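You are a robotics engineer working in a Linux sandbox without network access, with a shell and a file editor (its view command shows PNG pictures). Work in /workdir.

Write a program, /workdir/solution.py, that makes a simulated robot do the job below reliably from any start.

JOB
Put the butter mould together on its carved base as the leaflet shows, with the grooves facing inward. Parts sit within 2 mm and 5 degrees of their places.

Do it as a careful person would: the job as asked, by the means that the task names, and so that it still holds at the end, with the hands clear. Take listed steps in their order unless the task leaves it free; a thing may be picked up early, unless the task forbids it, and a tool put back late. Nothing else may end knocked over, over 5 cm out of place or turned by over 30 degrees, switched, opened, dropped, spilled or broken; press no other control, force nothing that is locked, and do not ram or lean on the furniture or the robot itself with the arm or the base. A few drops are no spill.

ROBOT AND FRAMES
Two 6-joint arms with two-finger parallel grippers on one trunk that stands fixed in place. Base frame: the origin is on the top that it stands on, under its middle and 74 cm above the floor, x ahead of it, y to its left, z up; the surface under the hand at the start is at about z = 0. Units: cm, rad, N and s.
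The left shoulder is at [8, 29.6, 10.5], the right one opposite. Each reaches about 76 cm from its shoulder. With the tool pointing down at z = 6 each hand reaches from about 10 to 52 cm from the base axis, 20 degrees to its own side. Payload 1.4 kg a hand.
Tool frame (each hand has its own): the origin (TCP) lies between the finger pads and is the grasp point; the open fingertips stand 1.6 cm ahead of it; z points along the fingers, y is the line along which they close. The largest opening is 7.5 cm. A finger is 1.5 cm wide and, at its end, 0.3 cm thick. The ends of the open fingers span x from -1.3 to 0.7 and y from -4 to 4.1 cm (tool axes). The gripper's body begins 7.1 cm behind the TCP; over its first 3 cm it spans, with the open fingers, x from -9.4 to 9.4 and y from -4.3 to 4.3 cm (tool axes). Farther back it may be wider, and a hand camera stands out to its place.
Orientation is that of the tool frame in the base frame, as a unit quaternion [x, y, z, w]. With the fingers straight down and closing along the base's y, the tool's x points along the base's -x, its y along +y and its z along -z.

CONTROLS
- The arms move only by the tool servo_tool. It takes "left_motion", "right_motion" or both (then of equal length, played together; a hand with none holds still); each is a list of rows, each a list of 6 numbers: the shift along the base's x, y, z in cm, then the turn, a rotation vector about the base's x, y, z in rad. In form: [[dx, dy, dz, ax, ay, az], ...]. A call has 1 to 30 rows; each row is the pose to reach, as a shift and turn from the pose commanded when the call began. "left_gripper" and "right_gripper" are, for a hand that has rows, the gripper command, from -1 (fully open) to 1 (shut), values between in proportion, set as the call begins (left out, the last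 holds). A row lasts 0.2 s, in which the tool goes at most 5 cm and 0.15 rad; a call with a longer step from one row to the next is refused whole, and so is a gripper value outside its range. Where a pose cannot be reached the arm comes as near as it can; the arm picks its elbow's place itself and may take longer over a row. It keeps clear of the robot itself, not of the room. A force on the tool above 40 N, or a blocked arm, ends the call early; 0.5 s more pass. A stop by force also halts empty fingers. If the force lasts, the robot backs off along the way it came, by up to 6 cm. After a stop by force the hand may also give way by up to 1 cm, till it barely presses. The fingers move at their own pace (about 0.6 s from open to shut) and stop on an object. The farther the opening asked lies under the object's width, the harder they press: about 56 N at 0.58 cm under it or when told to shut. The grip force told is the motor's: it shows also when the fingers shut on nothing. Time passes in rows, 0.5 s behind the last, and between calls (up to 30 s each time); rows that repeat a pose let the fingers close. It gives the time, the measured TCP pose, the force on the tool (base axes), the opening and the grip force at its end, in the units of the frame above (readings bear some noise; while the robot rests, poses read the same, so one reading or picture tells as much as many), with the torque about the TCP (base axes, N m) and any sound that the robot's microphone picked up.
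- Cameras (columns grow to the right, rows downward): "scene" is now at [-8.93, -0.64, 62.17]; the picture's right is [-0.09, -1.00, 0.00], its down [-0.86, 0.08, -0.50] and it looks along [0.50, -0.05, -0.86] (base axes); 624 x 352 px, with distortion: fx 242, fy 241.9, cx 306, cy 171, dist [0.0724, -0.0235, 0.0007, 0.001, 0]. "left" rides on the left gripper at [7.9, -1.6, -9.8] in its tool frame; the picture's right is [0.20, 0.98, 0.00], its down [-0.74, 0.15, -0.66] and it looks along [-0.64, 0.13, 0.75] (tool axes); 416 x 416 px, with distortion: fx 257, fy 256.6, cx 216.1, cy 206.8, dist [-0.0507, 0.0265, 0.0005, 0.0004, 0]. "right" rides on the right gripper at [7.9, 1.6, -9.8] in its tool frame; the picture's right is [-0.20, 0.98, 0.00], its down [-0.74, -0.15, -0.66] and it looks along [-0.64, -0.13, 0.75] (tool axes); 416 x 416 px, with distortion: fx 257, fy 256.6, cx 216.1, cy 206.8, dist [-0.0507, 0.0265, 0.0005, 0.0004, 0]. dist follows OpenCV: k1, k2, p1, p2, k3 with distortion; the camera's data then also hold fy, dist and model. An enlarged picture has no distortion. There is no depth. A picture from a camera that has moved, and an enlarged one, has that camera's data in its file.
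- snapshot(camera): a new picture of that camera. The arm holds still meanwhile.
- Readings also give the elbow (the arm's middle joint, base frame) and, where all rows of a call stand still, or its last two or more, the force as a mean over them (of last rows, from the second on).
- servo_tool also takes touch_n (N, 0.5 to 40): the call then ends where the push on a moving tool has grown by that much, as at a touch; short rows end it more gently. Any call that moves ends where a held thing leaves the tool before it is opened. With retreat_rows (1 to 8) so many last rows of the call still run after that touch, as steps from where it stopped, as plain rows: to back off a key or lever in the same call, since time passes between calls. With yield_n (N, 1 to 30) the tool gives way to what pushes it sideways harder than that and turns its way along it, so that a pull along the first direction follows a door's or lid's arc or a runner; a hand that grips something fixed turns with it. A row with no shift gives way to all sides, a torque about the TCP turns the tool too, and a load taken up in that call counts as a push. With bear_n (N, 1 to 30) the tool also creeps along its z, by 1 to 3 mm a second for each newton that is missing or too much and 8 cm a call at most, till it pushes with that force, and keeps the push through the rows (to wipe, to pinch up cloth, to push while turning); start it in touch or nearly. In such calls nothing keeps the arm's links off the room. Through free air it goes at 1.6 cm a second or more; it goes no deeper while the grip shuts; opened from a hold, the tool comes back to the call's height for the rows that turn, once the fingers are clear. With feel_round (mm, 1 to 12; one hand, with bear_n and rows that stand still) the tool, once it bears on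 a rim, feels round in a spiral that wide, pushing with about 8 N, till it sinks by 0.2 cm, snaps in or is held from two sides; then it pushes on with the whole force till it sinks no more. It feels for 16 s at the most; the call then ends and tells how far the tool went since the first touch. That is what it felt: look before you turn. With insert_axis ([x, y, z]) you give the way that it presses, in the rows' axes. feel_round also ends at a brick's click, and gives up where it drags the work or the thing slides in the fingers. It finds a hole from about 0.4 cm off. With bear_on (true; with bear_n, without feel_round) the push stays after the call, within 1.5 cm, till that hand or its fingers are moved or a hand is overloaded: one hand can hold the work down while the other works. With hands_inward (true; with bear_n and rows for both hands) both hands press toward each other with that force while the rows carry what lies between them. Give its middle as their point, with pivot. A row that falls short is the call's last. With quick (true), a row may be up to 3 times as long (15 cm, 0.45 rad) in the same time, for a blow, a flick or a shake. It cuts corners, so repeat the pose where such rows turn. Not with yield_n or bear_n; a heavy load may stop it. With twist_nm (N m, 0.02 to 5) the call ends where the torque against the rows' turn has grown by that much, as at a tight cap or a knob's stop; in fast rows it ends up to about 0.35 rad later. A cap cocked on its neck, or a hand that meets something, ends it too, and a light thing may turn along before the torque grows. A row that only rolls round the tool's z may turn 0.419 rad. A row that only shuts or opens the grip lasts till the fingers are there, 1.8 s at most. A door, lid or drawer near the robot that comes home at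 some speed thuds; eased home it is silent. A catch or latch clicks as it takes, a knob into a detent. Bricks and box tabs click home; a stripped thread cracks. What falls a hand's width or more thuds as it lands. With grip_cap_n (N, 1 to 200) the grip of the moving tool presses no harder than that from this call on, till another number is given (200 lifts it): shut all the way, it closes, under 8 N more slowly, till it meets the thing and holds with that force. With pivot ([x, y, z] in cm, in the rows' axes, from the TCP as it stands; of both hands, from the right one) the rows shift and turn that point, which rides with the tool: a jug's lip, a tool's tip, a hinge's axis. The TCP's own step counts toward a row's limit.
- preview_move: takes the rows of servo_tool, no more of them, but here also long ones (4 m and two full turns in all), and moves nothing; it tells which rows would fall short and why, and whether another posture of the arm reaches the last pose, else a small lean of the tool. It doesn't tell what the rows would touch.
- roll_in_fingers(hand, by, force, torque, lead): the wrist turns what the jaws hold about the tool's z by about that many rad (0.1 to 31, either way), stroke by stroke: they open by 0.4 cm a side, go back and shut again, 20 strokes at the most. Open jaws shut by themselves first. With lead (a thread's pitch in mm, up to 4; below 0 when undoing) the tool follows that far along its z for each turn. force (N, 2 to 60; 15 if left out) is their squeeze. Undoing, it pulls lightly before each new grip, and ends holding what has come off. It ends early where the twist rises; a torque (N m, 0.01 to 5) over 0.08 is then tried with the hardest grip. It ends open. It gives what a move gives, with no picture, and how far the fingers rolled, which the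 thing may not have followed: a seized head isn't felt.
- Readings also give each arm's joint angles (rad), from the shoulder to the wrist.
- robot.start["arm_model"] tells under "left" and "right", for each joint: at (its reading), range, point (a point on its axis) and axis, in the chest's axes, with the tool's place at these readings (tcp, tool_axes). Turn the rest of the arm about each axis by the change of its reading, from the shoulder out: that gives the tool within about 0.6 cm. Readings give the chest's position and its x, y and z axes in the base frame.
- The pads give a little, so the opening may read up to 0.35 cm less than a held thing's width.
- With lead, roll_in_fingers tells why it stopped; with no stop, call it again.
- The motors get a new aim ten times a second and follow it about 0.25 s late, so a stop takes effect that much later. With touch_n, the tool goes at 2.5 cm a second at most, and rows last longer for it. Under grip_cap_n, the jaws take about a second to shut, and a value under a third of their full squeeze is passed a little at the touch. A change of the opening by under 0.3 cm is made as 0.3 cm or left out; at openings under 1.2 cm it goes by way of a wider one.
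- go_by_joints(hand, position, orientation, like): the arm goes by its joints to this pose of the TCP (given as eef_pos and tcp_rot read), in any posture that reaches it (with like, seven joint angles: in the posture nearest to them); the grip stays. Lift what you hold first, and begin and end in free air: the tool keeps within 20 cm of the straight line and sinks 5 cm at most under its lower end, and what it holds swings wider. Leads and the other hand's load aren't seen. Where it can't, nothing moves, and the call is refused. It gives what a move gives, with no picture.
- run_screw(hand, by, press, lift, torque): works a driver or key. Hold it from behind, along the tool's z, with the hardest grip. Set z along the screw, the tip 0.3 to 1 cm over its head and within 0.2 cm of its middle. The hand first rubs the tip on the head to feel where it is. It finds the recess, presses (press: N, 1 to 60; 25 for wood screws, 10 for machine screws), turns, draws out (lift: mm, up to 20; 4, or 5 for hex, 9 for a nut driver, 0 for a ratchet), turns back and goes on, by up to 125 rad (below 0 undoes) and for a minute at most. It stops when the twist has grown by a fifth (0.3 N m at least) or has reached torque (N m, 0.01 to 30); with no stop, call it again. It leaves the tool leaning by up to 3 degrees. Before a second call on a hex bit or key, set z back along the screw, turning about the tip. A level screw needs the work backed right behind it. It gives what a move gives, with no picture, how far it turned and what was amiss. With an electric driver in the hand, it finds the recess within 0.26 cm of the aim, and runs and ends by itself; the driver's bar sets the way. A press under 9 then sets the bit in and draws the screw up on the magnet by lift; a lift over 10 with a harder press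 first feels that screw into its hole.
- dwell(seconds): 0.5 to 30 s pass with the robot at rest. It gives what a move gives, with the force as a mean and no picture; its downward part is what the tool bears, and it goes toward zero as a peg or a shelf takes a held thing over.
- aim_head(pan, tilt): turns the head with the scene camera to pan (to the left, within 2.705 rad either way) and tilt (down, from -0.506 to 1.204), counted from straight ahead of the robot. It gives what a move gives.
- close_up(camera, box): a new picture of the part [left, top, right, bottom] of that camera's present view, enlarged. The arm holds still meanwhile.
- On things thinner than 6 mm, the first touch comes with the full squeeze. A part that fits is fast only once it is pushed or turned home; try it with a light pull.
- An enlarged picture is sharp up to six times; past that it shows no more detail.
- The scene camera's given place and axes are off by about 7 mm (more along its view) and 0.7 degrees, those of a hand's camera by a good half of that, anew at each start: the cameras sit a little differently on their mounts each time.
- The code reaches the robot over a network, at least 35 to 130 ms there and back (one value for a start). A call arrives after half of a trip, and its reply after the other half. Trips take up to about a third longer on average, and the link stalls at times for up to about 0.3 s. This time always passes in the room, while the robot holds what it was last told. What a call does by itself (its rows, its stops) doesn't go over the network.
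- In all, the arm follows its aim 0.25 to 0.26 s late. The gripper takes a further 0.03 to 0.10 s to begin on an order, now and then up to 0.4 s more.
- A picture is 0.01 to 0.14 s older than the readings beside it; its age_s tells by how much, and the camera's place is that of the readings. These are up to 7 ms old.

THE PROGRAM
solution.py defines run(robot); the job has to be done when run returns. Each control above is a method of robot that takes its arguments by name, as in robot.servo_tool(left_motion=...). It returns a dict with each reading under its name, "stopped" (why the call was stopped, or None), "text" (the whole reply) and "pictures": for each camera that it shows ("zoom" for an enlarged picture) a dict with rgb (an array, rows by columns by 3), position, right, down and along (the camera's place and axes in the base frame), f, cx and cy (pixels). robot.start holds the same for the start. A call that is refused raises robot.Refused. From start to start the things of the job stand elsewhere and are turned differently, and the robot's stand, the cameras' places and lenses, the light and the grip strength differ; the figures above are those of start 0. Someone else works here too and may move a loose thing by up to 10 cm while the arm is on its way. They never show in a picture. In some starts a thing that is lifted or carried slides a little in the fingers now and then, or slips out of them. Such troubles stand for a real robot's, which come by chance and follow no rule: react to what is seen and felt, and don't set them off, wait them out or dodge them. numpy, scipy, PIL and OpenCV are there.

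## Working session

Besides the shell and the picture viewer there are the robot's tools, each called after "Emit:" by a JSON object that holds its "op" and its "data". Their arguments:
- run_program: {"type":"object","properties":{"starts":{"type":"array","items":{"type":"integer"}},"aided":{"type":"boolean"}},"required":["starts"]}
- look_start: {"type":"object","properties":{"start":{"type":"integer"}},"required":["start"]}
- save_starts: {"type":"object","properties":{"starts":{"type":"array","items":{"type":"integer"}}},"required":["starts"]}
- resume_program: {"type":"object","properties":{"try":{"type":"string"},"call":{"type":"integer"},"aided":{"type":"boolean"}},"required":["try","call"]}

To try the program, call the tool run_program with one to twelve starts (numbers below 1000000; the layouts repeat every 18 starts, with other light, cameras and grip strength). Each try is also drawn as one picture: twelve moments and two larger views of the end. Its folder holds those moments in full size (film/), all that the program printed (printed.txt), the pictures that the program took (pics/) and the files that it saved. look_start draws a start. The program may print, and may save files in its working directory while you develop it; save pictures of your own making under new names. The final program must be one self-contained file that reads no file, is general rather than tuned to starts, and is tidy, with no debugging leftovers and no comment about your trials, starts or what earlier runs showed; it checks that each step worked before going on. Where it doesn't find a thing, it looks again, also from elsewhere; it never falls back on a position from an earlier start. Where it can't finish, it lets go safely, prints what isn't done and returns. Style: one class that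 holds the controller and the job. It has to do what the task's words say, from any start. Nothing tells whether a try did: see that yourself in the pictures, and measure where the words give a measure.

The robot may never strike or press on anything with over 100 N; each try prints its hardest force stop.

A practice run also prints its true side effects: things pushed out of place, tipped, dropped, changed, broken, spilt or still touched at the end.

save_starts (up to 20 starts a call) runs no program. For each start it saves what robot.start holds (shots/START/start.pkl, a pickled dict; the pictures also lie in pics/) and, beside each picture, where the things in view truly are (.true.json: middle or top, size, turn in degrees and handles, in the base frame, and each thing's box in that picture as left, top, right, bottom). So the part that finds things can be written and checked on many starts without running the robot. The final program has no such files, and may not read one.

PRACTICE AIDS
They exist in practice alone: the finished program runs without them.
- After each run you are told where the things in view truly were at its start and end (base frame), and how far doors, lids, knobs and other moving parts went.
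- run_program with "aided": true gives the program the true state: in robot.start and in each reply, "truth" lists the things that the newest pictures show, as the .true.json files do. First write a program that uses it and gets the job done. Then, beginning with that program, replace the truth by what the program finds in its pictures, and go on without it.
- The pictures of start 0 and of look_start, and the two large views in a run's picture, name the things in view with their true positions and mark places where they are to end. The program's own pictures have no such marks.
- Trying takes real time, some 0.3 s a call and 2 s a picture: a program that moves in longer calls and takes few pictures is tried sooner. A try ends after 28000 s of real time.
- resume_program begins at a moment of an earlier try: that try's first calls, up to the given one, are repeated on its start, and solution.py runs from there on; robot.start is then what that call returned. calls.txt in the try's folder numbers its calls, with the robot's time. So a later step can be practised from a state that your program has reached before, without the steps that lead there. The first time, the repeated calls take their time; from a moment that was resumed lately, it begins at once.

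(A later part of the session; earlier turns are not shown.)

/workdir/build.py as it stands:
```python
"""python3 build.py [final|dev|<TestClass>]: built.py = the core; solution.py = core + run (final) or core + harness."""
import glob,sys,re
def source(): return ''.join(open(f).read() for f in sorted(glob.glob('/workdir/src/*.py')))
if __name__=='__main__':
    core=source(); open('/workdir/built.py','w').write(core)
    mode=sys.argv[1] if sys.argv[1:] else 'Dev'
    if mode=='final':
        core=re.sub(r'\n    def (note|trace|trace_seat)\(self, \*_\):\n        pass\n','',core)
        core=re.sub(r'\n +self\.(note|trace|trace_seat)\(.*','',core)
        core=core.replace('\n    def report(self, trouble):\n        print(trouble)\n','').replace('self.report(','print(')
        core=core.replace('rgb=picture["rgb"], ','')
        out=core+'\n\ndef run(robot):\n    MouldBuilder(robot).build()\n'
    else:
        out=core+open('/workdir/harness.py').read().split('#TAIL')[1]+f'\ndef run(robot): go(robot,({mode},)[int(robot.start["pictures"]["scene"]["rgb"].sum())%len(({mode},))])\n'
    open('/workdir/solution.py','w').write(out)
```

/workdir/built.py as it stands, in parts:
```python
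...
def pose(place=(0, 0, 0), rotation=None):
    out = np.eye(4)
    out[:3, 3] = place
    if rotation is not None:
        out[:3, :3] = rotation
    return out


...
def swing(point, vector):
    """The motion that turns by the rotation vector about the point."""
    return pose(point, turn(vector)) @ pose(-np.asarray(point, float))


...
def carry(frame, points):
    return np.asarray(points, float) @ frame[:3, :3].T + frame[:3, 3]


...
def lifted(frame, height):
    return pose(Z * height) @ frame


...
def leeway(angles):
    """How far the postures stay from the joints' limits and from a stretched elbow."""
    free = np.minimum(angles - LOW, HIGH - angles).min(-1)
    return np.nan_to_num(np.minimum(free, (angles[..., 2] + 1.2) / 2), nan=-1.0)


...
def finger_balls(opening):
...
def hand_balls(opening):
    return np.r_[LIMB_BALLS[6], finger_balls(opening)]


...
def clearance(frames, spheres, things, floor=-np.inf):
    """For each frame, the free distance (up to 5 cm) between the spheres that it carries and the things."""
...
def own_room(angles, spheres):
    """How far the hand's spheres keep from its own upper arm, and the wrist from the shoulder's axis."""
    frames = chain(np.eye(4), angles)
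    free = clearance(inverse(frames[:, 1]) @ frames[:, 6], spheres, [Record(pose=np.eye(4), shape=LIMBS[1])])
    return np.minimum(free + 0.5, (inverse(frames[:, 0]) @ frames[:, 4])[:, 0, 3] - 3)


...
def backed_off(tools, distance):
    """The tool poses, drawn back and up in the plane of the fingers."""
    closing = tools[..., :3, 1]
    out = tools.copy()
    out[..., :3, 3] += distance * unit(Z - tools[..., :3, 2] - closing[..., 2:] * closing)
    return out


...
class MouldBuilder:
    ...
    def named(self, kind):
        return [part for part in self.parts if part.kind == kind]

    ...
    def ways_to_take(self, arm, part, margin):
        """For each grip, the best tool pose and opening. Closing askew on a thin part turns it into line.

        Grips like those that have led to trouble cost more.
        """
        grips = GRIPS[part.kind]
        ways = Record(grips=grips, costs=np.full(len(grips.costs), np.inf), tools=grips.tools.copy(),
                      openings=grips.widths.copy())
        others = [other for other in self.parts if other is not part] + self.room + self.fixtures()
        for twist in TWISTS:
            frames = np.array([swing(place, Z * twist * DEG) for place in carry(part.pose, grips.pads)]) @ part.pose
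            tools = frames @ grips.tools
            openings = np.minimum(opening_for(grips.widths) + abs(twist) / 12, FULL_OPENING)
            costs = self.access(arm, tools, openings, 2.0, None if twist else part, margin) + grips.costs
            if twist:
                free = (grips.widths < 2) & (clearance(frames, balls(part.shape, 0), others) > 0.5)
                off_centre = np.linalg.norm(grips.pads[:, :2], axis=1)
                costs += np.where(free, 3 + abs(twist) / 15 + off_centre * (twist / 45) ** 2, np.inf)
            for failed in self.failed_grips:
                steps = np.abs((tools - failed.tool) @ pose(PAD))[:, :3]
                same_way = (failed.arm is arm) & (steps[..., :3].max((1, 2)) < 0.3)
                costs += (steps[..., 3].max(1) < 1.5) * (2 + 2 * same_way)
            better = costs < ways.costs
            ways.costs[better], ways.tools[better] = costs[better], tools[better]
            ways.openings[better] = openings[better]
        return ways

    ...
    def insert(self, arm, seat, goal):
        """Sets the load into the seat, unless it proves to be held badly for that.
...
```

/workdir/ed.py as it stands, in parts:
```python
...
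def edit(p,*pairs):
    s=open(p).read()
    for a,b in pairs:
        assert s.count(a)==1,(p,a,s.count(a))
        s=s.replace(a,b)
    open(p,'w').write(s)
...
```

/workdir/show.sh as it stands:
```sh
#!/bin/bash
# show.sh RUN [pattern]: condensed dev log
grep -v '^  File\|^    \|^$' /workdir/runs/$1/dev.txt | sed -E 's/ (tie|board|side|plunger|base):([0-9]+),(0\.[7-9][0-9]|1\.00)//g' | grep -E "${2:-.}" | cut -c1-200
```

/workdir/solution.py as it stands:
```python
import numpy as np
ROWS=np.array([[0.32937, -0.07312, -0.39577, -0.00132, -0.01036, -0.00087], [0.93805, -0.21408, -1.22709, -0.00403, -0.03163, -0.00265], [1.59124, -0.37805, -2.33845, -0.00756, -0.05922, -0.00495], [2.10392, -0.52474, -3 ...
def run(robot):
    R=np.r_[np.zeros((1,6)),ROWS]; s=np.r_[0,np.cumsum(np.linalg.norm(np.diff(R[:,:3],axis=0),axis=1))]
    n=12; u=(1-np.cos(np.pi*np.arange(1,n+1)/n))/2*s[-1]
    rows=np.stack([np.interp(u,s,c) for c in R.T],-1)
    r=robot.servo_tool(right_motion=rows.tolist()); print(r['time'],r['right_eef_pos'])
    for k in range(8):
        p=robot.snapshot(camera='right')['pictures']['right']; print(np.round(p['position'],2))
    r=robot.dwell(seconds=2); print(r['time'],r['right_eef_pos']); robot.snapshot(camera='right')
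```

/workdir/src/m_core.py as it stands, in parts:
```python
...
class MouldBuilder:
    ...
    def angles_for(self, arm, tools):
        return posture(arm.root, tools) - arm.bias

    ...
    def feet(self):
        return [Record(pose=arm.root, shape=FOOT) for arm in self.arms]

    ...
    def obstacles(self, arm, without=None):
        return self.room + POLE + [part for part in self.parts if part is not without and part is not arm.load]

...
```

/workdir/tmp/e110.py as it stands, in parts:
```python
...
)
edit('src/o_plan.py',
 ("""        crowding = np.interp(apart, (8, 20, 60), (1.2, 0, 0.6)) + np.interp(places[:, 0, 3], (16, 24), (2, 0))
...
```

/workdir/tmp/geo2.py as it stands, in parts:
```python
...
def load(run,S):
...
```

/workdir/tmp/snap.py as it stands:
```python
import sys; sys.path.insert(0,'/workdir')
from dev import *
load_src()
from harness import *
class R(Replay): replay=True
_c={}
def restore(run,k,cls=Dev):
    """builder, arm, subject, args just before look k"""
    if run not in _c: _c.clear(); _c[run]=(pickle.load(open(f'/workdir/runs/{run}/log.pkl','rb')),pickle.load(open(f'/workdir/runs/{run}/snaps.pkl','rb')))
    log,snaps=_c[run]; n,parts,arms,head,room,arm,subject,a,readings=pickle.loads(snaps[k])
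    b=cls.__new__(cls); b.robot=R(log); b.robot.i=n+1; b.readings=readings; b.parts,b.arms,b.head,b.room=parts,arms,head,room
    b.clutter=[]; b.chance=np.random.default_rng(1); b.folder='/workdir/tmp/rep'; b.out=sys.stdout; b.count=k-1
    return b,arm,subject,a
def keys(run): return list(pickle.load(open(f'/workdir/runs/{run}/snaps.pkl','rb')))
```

```bash
cd /workdir && cat > tmp/t_foot.py <<'E'
import sys; sys.path.insert(0,'/workdir/tmp')
from snap import *
b,arm,subject,a=restore('034_start294',45)
for a in b.arms:
    if a.load: a.load.in_hand=None; a.load=None
tie=min(b.named('tie'),key=lambda p:p.pose[1,3]+p.pose[0,3])
print(tie.pose[:3,3],arm.root[:3,3],arm.bias)
grips=GRIPS['tie']; ar=b.arms[1]
for tw in (0,-20):
    frames=np.array([swing(pl,Z*tw*DEG) for pl in carry(tie.pose,grips.pads)])@tie.pose; tools=frames@grips.tools
    st=[tools,backed_off(tools,HOVER),lifted(tools,2)]
    lw=np.min([leeway(b.angles_for(ar,s)) for s in st],0); ok=np.flatnonzero((lw>0.005)&(np.abs(grips.pads[:,1])>3.5)|(lw>.005)&(np.abs(grips.pads[:,2]-2.4)<.05))
    T=[]
    for s in st:
        an=b.angles_for(ar,s[ok]); fr=b.frames(ar,an); fg=finger_balls(3.1+abs(tw)/12)
        things=b.obstacles(ar,tie)
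        T.append(np.c_[clearance(fr[:,6],fg,things,0),clearance(fr[:,6],fg,b.feet()),clearance(fr[:,6],LIMB_BALLS[6],b.feet()),clearance(fr[:,6],LIMB_BALLS[6],things,0),own_room(an,hand_balls(3.1))])
    T=np.min(T,0)
    for i in np.argsort(-T.min(1))[:12]: print(tw,'fing/fingfoot/bodyfoot/bodythings/own',T[i],'lw',round(lw[ok[i]],2),'pad',grips.pads[ok[i]],'z',tools[ok[i],:3,2])
E
python3 tmp/t_foot.py | cut -c1-170; python3 - <<'E'
import cv2,numpy as np,glob
f=sorted(glob.glob('/workdir/runs/034_start294/pics/*scene.png'))
im=cv2.imread(f[2]); cv2.imwrite('/workdir/tmp/a.png',cv2.resize(im,None,fx=2.5,fy=2.5,interpolation=cv2.INTER_CUBIC))
E
```

```text
[ 16.43 -25.11  -0.  ] [  7.34 -30.37  10.45] [ 0.01  0.01  0.    0.04 -0.01 -0.  ]
0 fing/fingfoot/bodyfoot/bodythings/own [-0.62  5.    5.   -0.76  2.93] lw 0.12 pad [ 0.  -3.8  1.9] z [-0.57 -0.21 -0.79]
0 fing/fingfoot/bodyfoot/bodythings/own [-0.73  5.    5.   -0.8   3.12] lw 0.04 pad [ 0.  -3.8  1.9] z [-0.66 -0.24 -0.71]
0 fing/fingfoot/bodyfoot/bodythings/own [-0.41  5.    3.87 -1.18  2.57] lw 0.2 pad [ 0.  -3.8  1.9] z [-0.47 -0.17 -0.87]
0 fing/fingfoot/bodyfoot/bodythings/own [-0.96  2.97  2.29 -1.41  0.49] lw 0.15 pad [0.  0.  2.4] z [-0.57 -0.21 -0.79]
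0 fing/fingfoot/bodyfoot/bodythings/own [-0.62  5.    2.01 -1.49  2.03] lw 0.27 pad [ 0.  -3.8  1.9] z [-0.36 -0.13 -0.92]
0 fing/fingfoot/bodyfoot/bodythings/own [-0.19  5.   -1.59 -1.26  0.01] lw 0.4 pad [ 0.  -3.8  1.9] z [-0.12 -0.04 -0.99]
0 fing/fingfoot/bodyfoot/bodythings/own [-0.76  2.98  3.95 -1.61  0.93] lw 0.09 pad [0.  0.  2.4] z [-0.66 -0.24 -0.71]
0 fing/fingfoot/bodyfoot/bodythings/own [-0.64  2.97  0.69 -1.62 -0.09] lw 0.21 pad [0.  0.  2.4] z [-0.47 -0.17 -0.87]
0 fing/fingfoot/bodyfoot/bodythings/own [-0.31  2.98 -0.61 -1.67 -0.99] lw 0.26 pad [0.  0.  2.4] z [-0.36 -0.13 -0.92]
0 fing/fingfoot/bodyfoot/bodythings/own [-0.24  5.    0.14 -1.68  1.14] lw 0.34 pad [ 0.  -3.8  1.9] z [-0.24 -0.09 -0.97]
0 fing/fingfoot/bodyfoot/bodythings/own [-1.67  3.01  5.   -2.05  1.24] lw 0.03 pad [0.  0.  2.4] z [-0.74 -0.27 -0.61]
0 fing/fingfoot/bodyfoot/bodythings/own [-0.5   3.01 -1.31 -1.3  -2.05] lw 0.3 pad [0.  0.  2.4] z [-0.24 -0.09 -0.97]
-20 fing/fingfoot/bodyfoot/bodythings/own [ 0.35  3.12  2.42  0.73 -0.11] lw 0.17 pad [0.  0.  2.4] z [-0.61 -0.   -0.79]
-20 fing/fingfoot/bodyfoot/bodythings/own [-0.21  5.    1.78  0.19  1.57] lw 0.28 pad [ 0.  -3.8  1.9] z [-0.38 -0.   -0.92]
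-20 fing/fingfoot/bodyfoot/bodythings/own [ 0.03  5.    0.04 -0.28  0.71] lw 0.35 pad [ 0.  -3.8  1.9] z [-0.26 -0.   -0.97]
-20 fing/fingfoot/bodyfoot/bodythings/own [-0.23  3.13  4.09 -0.3   0.34] lw 0.11 pad [0.  0.  2.4] z [-0.71 -0.   -0.71]
-20 fing/fingfoot/bodyfoot/bodythings/own [-0.31  5.    5.    0.43  2.48] lw 0.14 pad [ 0.  -3.8  1.9] z [-0.61 -0.   -0.79]
-20 fing/fingfoot/bodyfoot/bodythings/own [-0.34  5.    3.64 -0.04  2.1 ] lw 0.21 pad [ 0.  -3.8  1.9] z [-0.5  -0.   -0.87]
-20 fing/fingfoot/bodyfoot/bodythings/own [ 0.86  3.12  0.79  0.72 -0.72] lw 0.22 pad [0.  0.  2.4] z [-0.5  -0.   -0.87]
-20 fing/fingfoot/bodyfoot/bodythings/own [-0.73  5.    5.   -0.8   2.7 ] lw 0.07 pad [ 0.  -3.8  1.9] z [-0.71 -0.   -0.71]
-20 fing/fingfoot/bodyfoot/bodythings/own [ 0.92  3.14 -0.61  0.9  -1.59] lw 0.26 pad [0.  0.  2.4] z [-0.38 -0.   -0.92]
-20 fing/fingfoot/bodyfoot/bodythings/own [-1.67  3.16  5.   -1.75  0.68] lw 0.06 pad [0.  0.  2.4] z [-0.79 -0.   -0.61]
-20 fing/fingfoot/bodyfoot/bodythings/own [-0.31  5.   -1.78 -0.58 -0.36] lw 0.41 pad [ 0.  -3.8  1.9] z [-0.13 -0.   -0.99]
-20 fing/fingfoot/bodyfoot/bodythings/own [ 0.82  3.17 -1.31  0.74 -2.57] lw 0.31 pad [0.  0.  2.4] z [-0.26 -0.   -0.97]
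```

View /workdir/tmp/a.png

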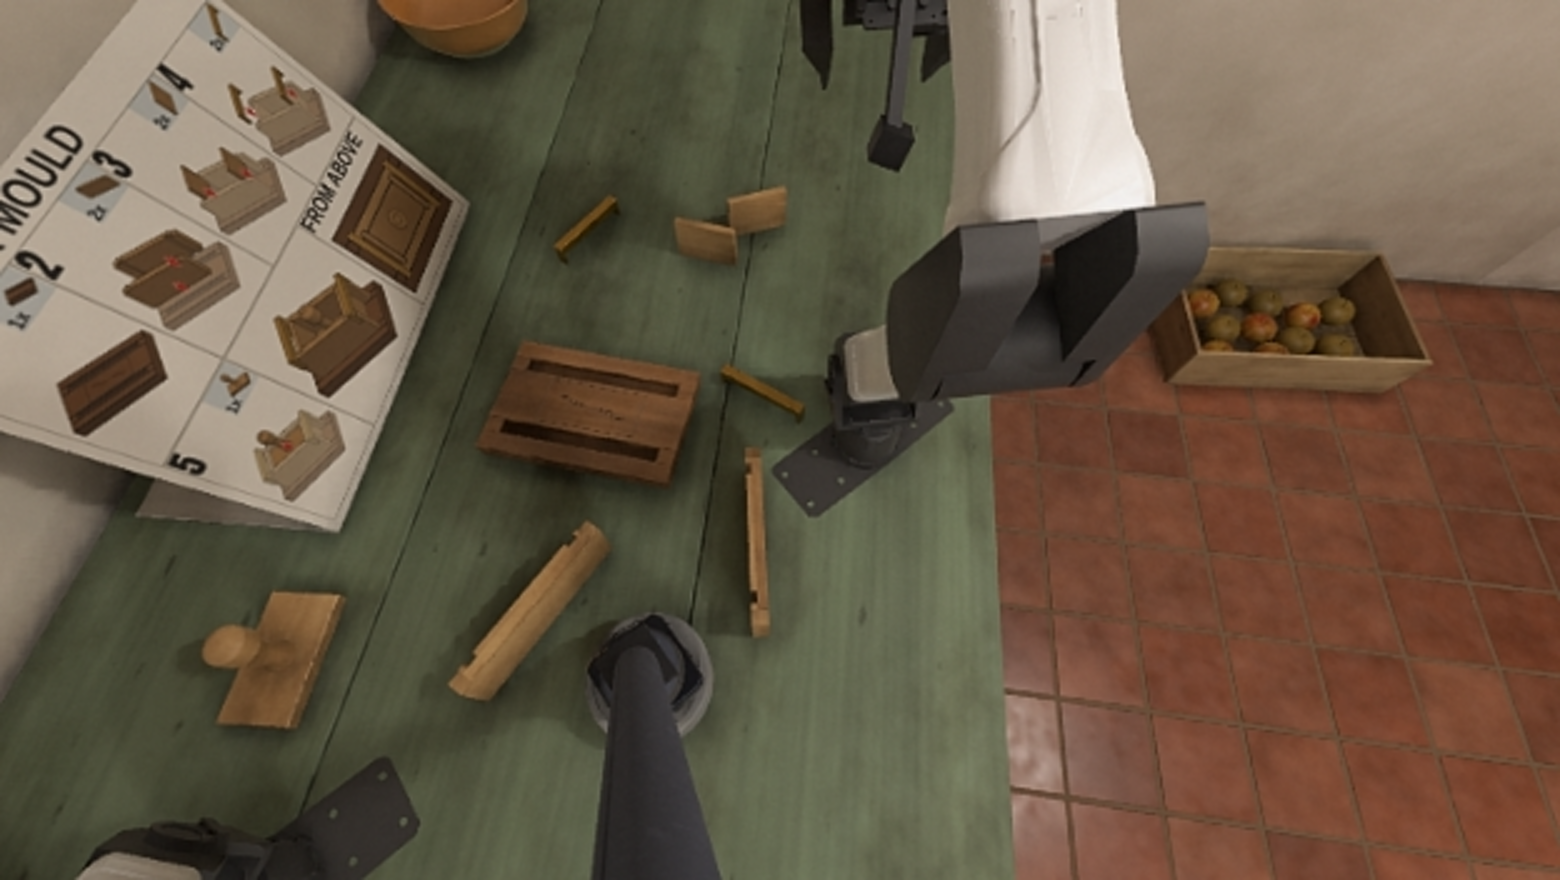

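```bash
cd /workdir && python3 build.py Dev && (python3 tmp/t_plan.py 0 1 2 3 4 5 6 7 8 > tmp/p1.txt 2>&1 & python3 tmp/t_plan.py 9 10 11 12 13 14 15 16 17 > tmp/p2.txt 2>&1; wait; cat tmp/p1.txt tmp/p2.txt); python3 build.py Dev; awk 'length>120' built.py
```

```text
{'base': 36, 'side': 274, 'board': 517, 'tie': 744, 'plunger': 778}
0 4.5 si:r0.0/0 si:r0.1/7 bo:r0.5/7 bo:r0.4/15 ti:r1.2/8 ti:r10.3/38~-55 pl:r0.5/15
1 3.9 si:l0.9/22 si:l9.1/30>(44,46) si:l0.1/0 bo:l0.1/7 bo:l0.1/7 ti:l0.9/0 ti:l1.0/7 pl:l2.9/38
2 3.7 si:r0.1/0 si:r0.0/0 bo:r0.1/7 bo:r0.8/15 ti:r1.0/8 ti:r6.3/23~-20 pl:r0.7/15
3 4.9 si:r0.1/0 si:r0.1/8 bo:r0.2/7 bo:r1.6/22 ti:r12.0/45>(38,-40) ti:r0.9/0 ti:r8.1/38~20 pl:r0.9/15
4 3.6 si:r0.0/0 si:r0.0/0 bo:r0.1/7 bo:r0.5/15 ti:r0.9/0 ti:r3.3/38 pl:r0.5/15
5 4.4 si:r0.6/15 si:r0.8/8 bo:r0.4/15 bo:r1.6/30 ti:r15.8/45~40>(48,-36) ti:r1.0/8 ti:r1.7/23 pl:l3.9/38
6 4.7 si:r0.1/7 si:r6.3/0~40 bo:r0.4/7 bo:r0.7/7 ti:r1.0/0 ti:r11.6/22~-55 pl:l0.9/23
7 4.7 si:l0.9/22 si:l10.7/38>(42,46) si:l0.2/8 bo:l1.5/15 bo:l16.6/38 ti:l1.0/7 ti:l12.7/38 pl:l0.4/15
8 5.6 si:r0.3/7 si:r6.3/15~40 bo:r0.7/8 bo:r34.0/15>(35,-2) bo:l30.4/52~-20 ti:r1.0/7 ti:r34.3/23>(24,-8) ti:l27.0/52 pl:r0.9/22
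{'base': 36, 'side': 274, 'board': 517, 'tie': 744, 'plunger': 778}
9 4.4 si:r0.4/0 si:r1.4/22 bo:r0.4/15 bo:r0.4/15 ti:r1.6/15 ti:r1.3/15 pl:r0.7/15
10 4.3 si:r0.0/0 si:r0.0/0 bo:r0.1/7 bo:r0.2/8 ti:r1.2/0 ti:r1.9/23 pl:r0.9/22
11 3.8 si:r0.0/0 si:r0.2/8 bo:r0.1/7 bo:r6.0/30~-20 ti:r1.0/7 ti:r3.6/38 pl:r0.4/15
12 4.0 si:l0.4/15 si:l10.0/30>(32,37) si:l1.0/0 bo:l0.2/7 bo:l0.9/22 ti:l1.0/8 ti:l1.7/23 pl:l2.8/38
13 3.8 si:r0.0/0 si:r0.0/0 bo:r0.5/7 bo:r5.6/22 ti:r2.8/30 ti:r1.6/8 pl:r0.6/15
14 4.9 si:r0.1/7 si:r0.1/8 bo:r0.6/7 bo:r12.4/22>(25,14) bo:l3.5/38 ti:r1.8/22 ti:r13.5/45>(26,18) ti:l3.6/38 pl:r0.4/15
15 4.4 si:r0.0/0 si:r0.1/7 bo:r0.4/7 bo:r0.4/15 ti:r12.0/45>(40,-38) ti:r1.0/8 ti:r2.8/30 pl:r0.4/15
16 3.8 si:l0.6/15 si:l9.8/30>(30,-18) si:r1.6/30 bo:l0.4/15 bo:l0.8/15 ti:l1.7/7 ti:l1.5/15 pl:l1.6/30
17 4.9 si:r0.2/7 si:r5.3/23~20 bo:r0.9/7 bo:r10.8/38>(34,11) bo:l3.0/38 ti:r2.0/23 ti:r15.0/45>(32,9) ti:l3.4/38 pl:r0.7/15
```

```bash
cd /workdir && python3 - <<'E'
from ed import edit
edit('src/o_plan.py',('off_centre * (twist / 45) ** 2','(1 + off_centre) * (twist / 45) ** 2'))
E
python3 build.py Dev; awk 'length>120' built.py; python3 tmp/t_plan.py 0 6; python3 build.py Dev
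```

```text
{'base': 36, 'side': 274, 'board': 517, 'tie': 744, 'plunger': 778}
0 4.3 si:r0.0/0 si:r0.1/7 bo:r0.5/7 bo:r0.4/15 ti:r1.2/8 ti:r11.2/38~-40 pl:r0.5/15
6 4.4 si:r0.1/7 si:r7.1/0~40 bo:r0.4/7 bo:r0.7/7 ti:r1.0/0 ti:r13.1/22~-55 pl:l0.9/23
```

Emit:
{"op": "run_program", "data": {"starts": [312,330,301,319,311,295,296,302,305,306,307,309]}}

```text
start 312: the program ran to its end; ended at 479 s after 291 calls; force stops 0; side effects: none; picture: runs/037_start312/film.png
truly, at the start (base frame, cm): carved mould base middle [25.4, -9.6, 1.1], turned -140.0 degrees; grooved mould side middle [3.7, -14.1, 3.1], turned -36.0 degrees; mould end board middle [35.4, -31.5, 2.7], turned -53.0 degrees; brass tie middle [46.8, -22.2, 1.3], turned 16.0 degrees; grooved mould side middle [10.7, 4.5, 3.1], turned -73.0 degrees; mould end board middle [35.3, -38.9, 2.7], turned -22.0 degrees; brass tie middle [16.2, -24.6, 1.3], turned 110.0 degrees; butter plunger middle [21.6, 23.5, 4.2], turned -43.0 degrees; coarse salt crock middle [10.6, 48.8, 6.0], turned -30.0 degrees; butter mould leaflet middle [51.6, 8.1, 13.3], turned -44.0 degrees
truly, at the end (base frame, cm): carved mould base middle [25.4, -9.6, 1.1], turned -140.0 degrees; grooved mould side middle [27.7, -12.5, 4.5], turned 40.0 degrees; mould end board middle [20.9, -13.3, 4.9], turned 39.0 degrees; brass tie middle [19.6, -14.4, 7.1], turned -140.0 degrees; grooved mould side middle [23.0, -6.8, 4.5], turned -140.0 degrees; mould end board middle [29.9, -5.9, 4.9], turned 39.0 degrees; brass tie middle [31.0, -4.9, 7.1], turned 40.0 degrees; butter plunger middle [25.4, -9.6, 6.4], turned -140.0 degrees; coarse salt crock middle [10.6, 48.8, 6.0], turned -30.0 degrees
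The butter mould is put together.
calls 292 real 503 cpu 42 seated 7

start 330: the program ran to its end; ended at 536 s after 312 calls; force stops 0; side effects: none; picture: runs/037_start330/film.png
truly, at the start (base frame, cm): carved mould base middle [25.4, -9.6, 1.1], turned -140.0 degrees; grooved mould side middle [3.7, -14.1, 3.1], turned -36.0 degrees; mould end board middle [35.4, -31.5, 2.7], turned -53.0 degrees; brass tie middle [46.8, -22.2, 1.3], turned 16.0 degrees; grooved mould side middle [10.7, 4.5, 3.1], turned -73.0 degrees; mould end board middle [35.3, -38.9, 2.7], turned -22.0 degrees; brass tie middle [16.2, -24.6, 1.3], turned 110.0 degrees; butter plunger middle [21.6, 23.5, 4.2], turned -43.0 degrees; coarse salt crock middle [10.6, 48.8, 6.0], turned -30.0 degrees; butter mould leaflet middle [51.6, 8.1, 13.3], turned -44.0 degrees
truly, at the end (base frame, cm): carved mould base middle [25.4, -9.6, 1.1], turned -140.0 degrees; grooved mould side middle [27.8, -12.4, 4.5], turned 40.0 degrees; mould end board middle [20.9, -13.3, 4.9], turned 40.0 degrees; brass tie middle [31.0, -4.8, 7.1], turned 40.0 degrees; grooved mould side middle [23.0, -6.8, 4.5], turned -140.0 degrees; mould end board middle [29.9, -5.9, 4.9], turned -140.0 degrees; brass tie middle [19.6, -14.5, 7.1], turned 40.0 degrees; butter plunger middle [25.4, -9.7, 6.4], turned -140.0 degrees; coarse salt crock middle [10.6, 48.8, 6.0], turned -30.0 degrees
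The butter mould is put together.
calls 313 real 523 cpu 43 seated 7

start 301: the program ran to its end; ended at 536 s after 341 calls; force stops 0; side effects: none; picture: runs/037_start301/film.png
truly, at the start (base frame, cm): carved mould base middle [36.3, -24.2, 1.1], turned -176.0 degrees; grooved mould side middle [12.3, -15.1, 3.1], turned -43.0 degrees; mould end board middle [49.2, -33.6, 2.7], turned -33.0 degrees; brass tie middle [57.1, -19.1, 1.3], turned -22.0 degrees; grooved mould side middle [21.9, 1.0, 3.1], turned -38.0 degrees; mould end board middle [58.6, -35.2, 2.7], turned -30.0 degrees; brass tie middle [37.6, -2.7, 1.3], turned 46.0 degrees; butter plunger middle [25.6, 10.7, 4.2], turned -34.0 degrees; coarse salt crock middle [21.2, 45.3, 6.0], turned -30.0 degrees; butter mould leaflet middle [59.5, 6.0, 13.3], turned -46.0 degrees
truly, at the end (base frame, cm): carved mould base middle [35.5, -22.6, 1.1], turned 164.0 degrees; grooved mould side middle [34.5, -26.2, 4.5], turned -16.0 degrees; mould end board middle [29.9, -21.0, 4.9], turned -16.0 degrees; brass tie middle [42.6, -24.7, 7.1], turned -16.0 degrees; grooved mould side middle [36.5, -19.1, 4.5], turned 164.0 degrees; mould end board middle [41.1, -24.2, 4.9], turned -16.0 degrees; brass tie middle [28.4, -20.6, 7.1], turned 164.0 degrees; butter plunger middle [35.5, -22.7, 6.4], turned -16.0 degrees; coarse salt crock middle [21.2, 45.3, 6.0], turned -30.0 degrees
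30 the side slipped out of the fingers
The butter mould is put together.
calls 342 real 531 cpu 44 seated 7

start 319: the program ran to its end; ended at 467 s after 283 calls; force stops 0; side effects: none; picture: runs/037_start319/film.png
truly, at the start (base frame, cm): carved mould base middle [36.3, -24.2, 1.1], turned -176.0 degrees; grooved mould side middle [12.3, -15.1, 3.1], turned -43.0 degrees; mould end board middle [49.2, -33.6, 2.7], turned -33.0 degrees; brass tie middle [57.1, -19.1, 1.3], turned -22.0 degrees; grooved mould side middle [21.9, 1.0, 3.1], turned -38.0 degrees; mould end board middle [58.6, -35.2, 2.7], turned -30.0 degrees; brass tie middle [37.6, -2.7, 1.3], turned 46.0 degrees; butter plunger middle [25.6, 10.7, 4.2], turned -34.0 degrees; coarse salt crock middle [21.2, 45.3, 6.0], turned -30.0 degrees; butter mould leaflet middle [59.5, 6.0, 13.3], turned -46.0 degrees
truly, at the end (base frame, cm): carved mould base middle [36.3, -24.2, 1.1], turned -176.0 degrees; grooved mould side middle [36.1, -20.5, 4.5], turned -177.0 degrees; mould end board middle [42.1, -23.8, 4.9], turned 3.0 degrees; brass tie middle [28.9, -24.6, 7.1], turned 4.0 degrees; grooved mould side middle [36.5, -27.9, 4.5], turned 3.0 degrees; mould end board middle [30.5, -24.5, 4.9], turned 4.0 degrees; brass tie middle [43.7, -23.8, 7.1], turned -177.0 degrees; butter plunger middle [36.4, -24.2, 6.4], turned 3.0 degrees; coarse salt crock middle [21.2, 45.3, 6.0], turned -30.0 degrees
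The butter mould is put together.
calls 284 real 467 cpu 37 seated 7

start 311: the program ran to its end; ended at 551 s after 328 calls; force stops 0; side effects: none; picture: runs/037_start311/film.png
truly, at the start (base frame, cm): carved mould base middle [42.4, -12.8, 1.1], turned -20.0 degrees; grooved mould side middle [13.2, -16.9, 3.1], turned -70.0 degrees; mould end board middle [51.2, -31.3, 2.7], turned -72.0 degrees; brass tie middle [68.9, -29.4, 1.3], turned 23.0 degrees; grooved mould side middle [25.7, 7.0, 3.1], turned -38.0 degrees; mould end board middle [57.8, -36.3, 2.7], turned -56.0 degrees; brass tie middle [28.8, -21.5, 1.3], turned 35.0 degrees; butter plunger middle [38.9, 21.7, 4.2], turned 83.0 degrees; coarse salt crock middle [21.2, 45.3, 6.0], turned -30.0 degrees; butter mould leaflet middle [62.0, 3.6, 13.3], turned -45.0 degrees
truly, at the end (base frame, cm): carved mould base middle [42.4, -12.8, 1.1], turned -20.0 degrees; grooved mould side middle [43.6, -9.4, 4.5], turned 160.0 degrees; mould end board middle [36.8, -10.9, 4.9], turned -20.0 degrees; brass tie middle [49.3, -15.4, 7.1], turned 160.0 degrees; grooved mould side middle [41.1, -16.3, 4.5], turned -20.0 degrees; mould end board middle [47.8, -14.9, 4.9], turned -20.0 degrees; brass tie middle [35.4, -10.4, 7.1], turned 160.0 degrees; butter plunger middle [42.3, -12.9, 6.4], turned -20.0 degrees; coarse salt crock middle [21.2, 45.3, 6.0], turned -30.0 degrees
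The butter mould is put together.
calls 329 real 538 cpu 37 seated 7

start 295: the program ran to its end; ended at 520 s after 327 calls; force stops 0; side effects: none; picture: runs/037_start295/film.png
truly, at the start (base frame, cm): carved mould base middle [44.6, 20.7, 1.1], turned -28.0 degrees; grooved mould side middle [51.3, 50.1, 3.1], turned -113.0 degrees; mould end board middle [18.7, 23.8, 2.7], turned -144.0 degrees; brass tie middle [37.3, 3.5, 1.3], turned -164.0 degrees; grooved mould side middle [63.1, 32.1, 3.1], turned -161.0 degrees; mould end board middle [25.8, 2.9, 2.7], turned -113.0 degrees; brass tie middle [31.2, 10.2, 1.3], turned -33.0 degrees; butter plunger middle [30.3, 37.6, 4.2], turned 122.0 degrees; glazed butter bowl middle [23.5, -36.3, 3.6], turned 135.0 degrees; butter mould leaflet middle [60.0, 0.9, 13.3], turned -137.0 degrees
truly, at the end (base frame, cm): carved mould base middle [42.6, 20.1, 1.1], turned -48.0 degrees; grooved mould side middle [45.3, 22.6, 4.5], turned 132.0 degrees; mould end board middle [46.4, 15.8, 4.9], turned 132.0 degrees; brass tie middle [37.6, 25.6, 7.1], turned -48.0 degrees; grooved mould side middle [39.8, 17.7, 4.5], turned -48.0 degrees; mould end board middle [38.7, 24.4, 4.9], turned -48.0 degrees; brass tie middle [47.5, 14.7, 7.1], turned -48.0 degrees; butter plunger middle [42.5, 20.1, 6.4], turned 132.0 degrees; glazed butter bowl middle [23.5, -36.3, 3.6], turned 135.0 degrees
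The butter mould is put together.
calls 328 real 516 cpu 41 seated 7

start 296: the program ran to its end; ended at 503 s after 311 calls; force stops 0; side effects: none; picture: runs/037_start296/film.png
truly, at the start (base frame, cm): carved mould base middle [46.7, -16.8, 1.1], turned 33.0 degrees; grooved mould side middle [18.5, -17.1, 3.1], turned -35.0 degrees; mould end board middle [30.4, -31.6, 2.7], turned -69.0 degrees; brass tie middle [27.8, -15.8, 1.3], turned 9.0 degrees; grooved mould side middle [19.3, -4.8, 3.1], turned -82.0 degrees; mould end board middle [47.8, -40.2, 2.7], turned -41.0 degrees; brass tie middle [54.7, -47.1, 1.3], turned 84.0 degrees; butter plunger middle [27.3, 12.1, 4.2], turned 89.0 degrees; coarse salt crock middle [21.2, 45.3, 6.0], turned -30.0 degrees; butter mould leaflet middle [61.9, 1.6, 13.3], turned -43.0 degrees
truly, at the end (base frame, cm): carved mould base middle [44.5, -19.9, 1.1], turned 42.0 degrees; grooved mould side middle [47.0, -22.7, 4.5], turned 42.0 degrees; mould end board middle [40.2, -23.9, 4.9], turned -138.0 degrees; brass tie middle [50.0, -15.0, 7.1], turned -138.0 degrees; grooved mould side middle [42.0, -17.2, 4.5], turned -138.0 degrees; mould end board middle [48.8, -16.0, 4.9], turned -138.0 degrees; brass tie middle [39.0, -24.9, 7.1], turned 42.0 degrees; butter plunger middle [44.5, -20.1, 6.4], turned 42.0 degrees; coarse salt crock middle [21.2, 45.3, 6.0], turned -30.0 degrees
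The butter mould is put together.
calls 312 real 508 cpu 38 seated 7

start 302: the program ran to its end; ended at 515 s after 320 calls; force stops 0; side effects: none; picture: runs/037_start302/film.png
truly, at the start (base frame, cm): carved mould base middle [41.4, -13.8, 1.1], turned -150.0 degrees; grooved mould side middle [16.5, -9.5, 3.1], turned -34.0 degrees; mould end board middle [37.1, -34.8, 2.7], turned -65.0 degrees; brass tie middle [56.2, -21.5, 1.3], turned -38.0 degrees; grooved mould side middle [20.4, -1.4, 3.1], turned -45.0 degrees; mould end board middle [54.9, -36.6, 2.7], turned -69.0 degrees; brass tie middle [67.2, -28.6, 1.3], turned 66.0 degrees; butter plunger middle [31.2, 3.4, 4.2], turned -108.0 degrees; coarse salt crock middle [21.2, 45.3, 6.0], turned -30.0 degrees; butter mould leaflet middle [60.7, 4.7, 13.3], turned -46.0 degrees
truly, at the end (base frame, cm): carved mould base middle [38.8, -17.1, 1.1], turned -131.0 degrees; grooved mould side middle [41.6, -19.5, 4.5], turned 49.0 degrees; mould end board middle [35.0, -21.5, 4.9], turned -131.0 degrees; brass tie middle [34.0, -22.7, 7.1], turned -131.0 degrees; grooved mould side middle [36.0, -14.7, 4.5], turned -131.0 degrees; mould end board middle [42.6, -12.7, 4.9], turned -131.0 degrees; brass tie middle [43.7, -11.5, 7.1], turned 50.0 degrees; butter plunger middle [38.7, -17.2, 6.4], turned -131.0 degrees; coarse salt crock middle [21.2, 45.3, 6.0], turned -30.0 degrees
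The butter mould is put together.
calls 321 real 510 cpu 39 seated 7

start 305: the program ran to its end; ended at 534 s after 333 calls; force stops 0; side effects: none; picture: runs/037_start305/film.png
truly, at the start (base frame, cm): carved mould base middle [43.1, -11.7, 1.1], turned 33.0 degrees; grooved mould side middle [15.3, -14.1, 3.1], turned -31.0 degrees; mould end board middle [42.8, -32.9, 2.7], turned -39.0 degrees; brass tie middle [55.3, -17.7, 1.3], turned 159.0 degrees; grooved mould side middle [30.3, 10.9, 3.1], turned -22.0 degrees; mould end board middle [60.5, -36.1, 2.7], turned -56.0 degrees; brass tie middle [73.6, -30.9, 1.3], turned 68.0 degrees; butter plunger middle [26.2, -26.2, 4.2], turned 96.0 degrees; coarse salt crock middle [21.2, 45.3, 6.0], turned -30.0 degrees; butter mould leaflet middle [63.7, 2.2, 13.3], turned -44.0 degrees
truly, at the end (base frame, cm): carved mould base middle [41.6, -13.5, 1.1], turned 53.0 degrees; grooved mould side middle [38.6, -11.3, 4.5], turned -127.0 degrees; mould end board middle [38.0, -18.1, 4.9], turned -127.0 degrees; brass tie middle [37.1, -19.4, 7.1], turned 54.0 degrees; grooved mould side middle [44.5, -15.7, 4.5], turned 53.0 degrees; mould end board middle [45.1, -8.8, 4.9], turned -127.0 degrees; brass tie middle [46.0, -7.6, 7.1], turned 53.0 degrees; butter plunger middle [41.6, -13.4, 6.4], turned 53.0 degrees; coarse salt crock middle [21.2, 45.3, 6.0], turned -30.0 degrees
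The butter mould is put together.
calls 334 real 516 cpu 38 seated 7

start 306: the program ran to its end; ended at 455 s after 276 calls; force stops 0; side effects: none; picture: runs/037_start306/film.png
truly, at the start (base frame, cm): carved mould base middle [33.6, -8.9, 1.1], turned -9.0 degrees; grooved mould side middle [12.6, -14.0, 3.1], turned -41.0 degrees; mould end board middle [23.5, -25.0, 2.7], turned -60.0 degrees; brass tie middle [50.4, -23.1, 1.3], turned 14.0 degrees; grooved mould side middle [12.3, 7.9, 3.1], turned -15.0 degrees; mould end board middle [27.3, -29.7, 2.7], turned -10.0 degrees; brass tie middle [63.9, -19.1, 1.3], turned 180.0 degrees; butter plunger middle [25.7, 12.9, 4.2], turned -161.0 degrees; butter mould leaflet middle [55.2, 11.3, 13.3], turned -43.0 degrees; coarse salt crock middle [14.1, 52.3, 6.0], turned -30.0 degrees
truly, at the end (base frame, cm): carved mould base middle [33.6, -8.9, 1.1], turned -9.0 degrees; grooved mould side middle [34.2, -5.3, 4.5], turned 171.0 degrees; mould end board middle [27.9, -8.1, 4.9], turned -9.0 degrees; brass tie middle [26.3, -7.8, 7.1], turned -9.0 degrees; grooved mould side middle [33.0, -12.6, 4.5], turned -9.0 degrees; mould end board middle [39.4, -9.8, 4.9], turned -9.0 degrees; brass tie middle [41.0, -10.1, 7.1], turned 171.0 degrees; butter plunger middle [33.5, -9.0, 6.4], turned 171.0 degrees; coarse salt crock middle [14.1, 52.3, 6.0], turned -30.0 degrees
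The butter mould is put together.
calls 277 real 456 cpu 39 seated 7

start 307: the program ran to its end; ended at 463 s after 279 calls; force stops 0; side effects: none; picture: runs/037_start307/film.png
truly, at the start (base frame, cm): carved mould base middle [30.2, 32.6, 1.1], turned -49.0 degrees; grooved mould side middle [53.7, 39.7, 3.1], turned -130.0 degrees; mould end board middle [26.6, 12.2, 2.7], turned -170.0 degrees; brass tie middle [31.6, 1.7, 1.3], turned -13.0 degrees; grooved mould side middle [58.8, 35.3, 3.1], turned -148.0 degrees; mould end board middle [25.1, -3.6, 2.7], turned -137.0 degrees; brass tie middle [44.7, 9.4, 1.3], turned 162.0 degrees; butter plunger middle [61.2, 24.0, 4.2], turned -140.0 degrees; glazed butter bowl middle [23.5, -43.3, 3.6], turned 135.0 degrees; butter mould leaflet middle [63.4, -0.9, 13.3], turned -136.0 degrees
truly, at the end (base frame, cm): carved mould base middle [30.2, 32.6, 1.1], turned -49.0 degrees; grooved mould side middle [27.4, 30.2, 4.5], turned -49.0 degrees; mould end board middle [34.0, 28.2, 4.9], turned -49.0 degrees; brass tie middle [25.2, 38.3, 7.1], turned 130.0 degrees; grooved mould side middle [33.0, 35.1, 4.5], turned 131.0 degrees; mould end board middle [26.4, 37.0, 4.9], turned -49.0 degrees; brass tie middle [35.1, 27.1, 7.1], turned -49.0 degrees; butter plunger middle [30.2, 32.6, 6.4], turned -49.0 degrees; glazed butter bowl middle [23.5, -43.3, 3.6], turned 135.0 degrees
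The butter mould is put together.
calls 280 real 457 cpu 36 seated 7

start 309: the program ran to its end; ended at 574 s after 337 calls; force stops 0; side effects: none; picture: runs/037_start309/film.png
truly, at the start (base frame, cm): carved mould base middle [36.5, -16.7, 1.1], turned -141.0 degrees; grooved mould side middle [17.8, -9.7, 3.1], turned -30.0 degrees; mould end board middle [46.2, -36.6, 2.7], turned -75.0 degrees; brass tie middle [74.4, -30.3, 1.3], turned -99.0 degrees; grooved mould side middle [24.0, 1.0, 3.1], turned -26.0 degrees; mould end board middle [56.3, -30.2, 2.7], turned -45.0 degrees; brass tie middle [64.4, -35.8, 1.3], turned -140.0 degrees; butter plunger middle [28.3, 12.6, 4.2], turned 46.0 degrees; coarse salt crock middle [21.2, 45.3, 6.0], turned -30.0 degrees; butter mould leaflet middle [57.4, 1.1, 13.3], turned -51.0 degrees
truly, at the end (base frame, cm): carved mould base middle [36.5, -16.7, 1.1], turned -141.0 degrees; grooved mould side middle [34.1, -13.8, 4.5], turned -141.0 degrees; mould end board middle [31.9, -20.4, 4.9], turned -141.0 degrees; brass tie middle [42.2, -12.0, 7.1], turned -141.0 degrees; grooved mould side middle [38.8, -19.5, 4.5], turned 39.0 degrees; mould end board middle [41.0, -13.0, 4.9], turned -141.0 degrees; brass tie middle [30.7, -21.4, 7.1], turned -140.0 degrees; butter plunger middle [36.4, -16.7, 6.4], turned 39.0 degrees; coarse salt crock middle [21.2, 45.3, 6.0], turned -30.0 degrees
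175 the tie slipped out of the fingers
176 the right arm was stopped: stopped in row 1 (right hand): the held thing left the tool; the commanded pose is now the measured one
The butter mould is put together.
calls 338 real 534 cpu 43 seated 7
```

```bash
cd /workdir && ls runs/037_start296 | grep -v '^look' ; ls runs/037_start296/film | tail -5; ls tmp | head -80; cat runs/037_start296/printed.txt | tail -5; ./show.sh 037_start309 | awk '$1>=165 && $1<=200' | cut -c1-160
```

```text
calls.txt
dev.txt
film
film.png
log.pkl
pics
printed.txt
snaps.pkl
solution.py
07_298s.png
08_374s.png
09_425s.png
10_470s.png
11_503s.png
a.png
arm.py
b.png
built_012.py
c.png
c_flip.py
c_g.py
c_looks.py
c_roll.py
cache
col.py
collect.py
conv.py
d_ties.py
e1.py
e101.py
e102.py
e103.py
e104.py
e105.py
e106.py
e110.py
e111.py
e112.py
e113.py
e2.py
e3.py
e4.py
e5.py
e6.py
ev1.py
f2.py
final_v1.py
final_v2.py
fing.py
fing2.py
fing3.py
flip0.pkl
flip1.pkl
g.pkl
geo.py
geo2.py
geo3.py
h3.py
hand.py
hands13.pkl
hyst.py
hyst2.py
k.py
l1.txt
l2.txt
late0.pkl
late1.pkl
lay.py
layouts.pkl
leaf.py
looks.py
looks012.pkl
looks_a.pkl
looks_b.pkl
m.jpg
m.png
m.py
m2.py
map_013_start19.pkl
map_013_start21.pkl
map_013_start25.pkl
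map_013_start26.pkl
map_014_start32.pkl
map_014_start37.pkl
map_014_start43.pkl
map_014_start44.pkl
map_015_start54.pkl
map_015_start59.pkl
map_015_start60.pkl
map_015_start65.pkl
movers.py
o0.txt
o1.txt
o2.txt
The butter mould is put together.
calls 312 real 508 cpu 38 seated 7
166 270s   look37 r sw=0.14 hand[-0.2 1.3 -0.8 | 0.03 0.20 0.23] st=0.5
166 270s plan tie at [ 65.4  -34.51] n=1 right cost 5.8 slant 38 twist 0 pad [0.  0.  2.2] -> seat [-7.4  0.   5.8]
170 278s   look38 r sw=0.13 hand[-0.6 -1.4 -0.9 | 0.31 0.02 -0.32] st=1.0
173 285s at grip [-0.9 -0.1 -2.0 | -0.28 0.19 0.08] F [-1.4, 0.8, -1.2] w 3.1
175 288s TROUBLE the tie slipped out of the fingers
176 288s survey: base(37.5,-15.3,1.1) board(33.1,-19.0,5.0)S side(39.8,-18.1,4.6)S board(42.0,-11.6,5.0)S plunger(29.4,14.0,4.2) tie(75.3,-29.0,1.3) side(35.2,-
176 288s TROUBLE the right arm was stopped: stopped in row 1 (right hand): the held thing left the tool; the commanded pose is now the measured one
185 302s survey: base(37.5,-15.3,1.1) board(33.2,-19.0,5.0)S side(39.9,-18.1,4.6)S board(42.1,-11.6,5.0)S plunger(29.4,14.1,4.2) tie(75.2,-28.9,1.3) side(35.2,-
185 302s plan tie at [ 75.21 -28.87] n=1 right cost 12.9 slant 45 twist 0 pad [0.  3.8 1.9] -> rest [ 39.5 -38.   -0. ]
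185 302s plan tie at [ 75.21 -28.87] n=1 right cost 12.0 slant 45 twist 0 pad [0.  3.8 1.9] -> rest [ 40.  -36.5  -0. ]
185 302s plan tie at [ 64.97 -34.65] n=1 right cost 12.4 slant 38 twist 0 pad [0.  3.8 1.9] -> rest [ 37.5 -36.   -0. ]
185 302s plan tie at [ 64.97 -34.65] n=1 right cost 8.8 slant 38 twist 0 pad [0.  0.  2.2] -> seat [-7.4  0.   5.8]
185 302s plan tie at [ 64.97 -34.65] n=1 right cost 8.8 slant 38 twist 0 pad [0.  0.  2.2] -> seat [-7.4  0.   5.8]
191 317s   look39 r sw=0.12 hand[-0.2 -0.3 1.0 | -0.06 -0.11 -0.04] st=0.5
191 317s plan tie at [ 65.04 -34.63] n=1 right cost 9.0 slant 38 twist 0 pad [0.  0.  2.2] -> seat [-7.4  0.   5.8]
196 326s   look40 r sw=0.13 hand[-1.4 0.3 -0.8 | 0.17 0.23 0.03] st=0.8
199 333s at grip [1.4 -0.2 1.5 | 0.07 -0.08 0.02] F [0.7, -0.4, 0.7] w 3.1
```

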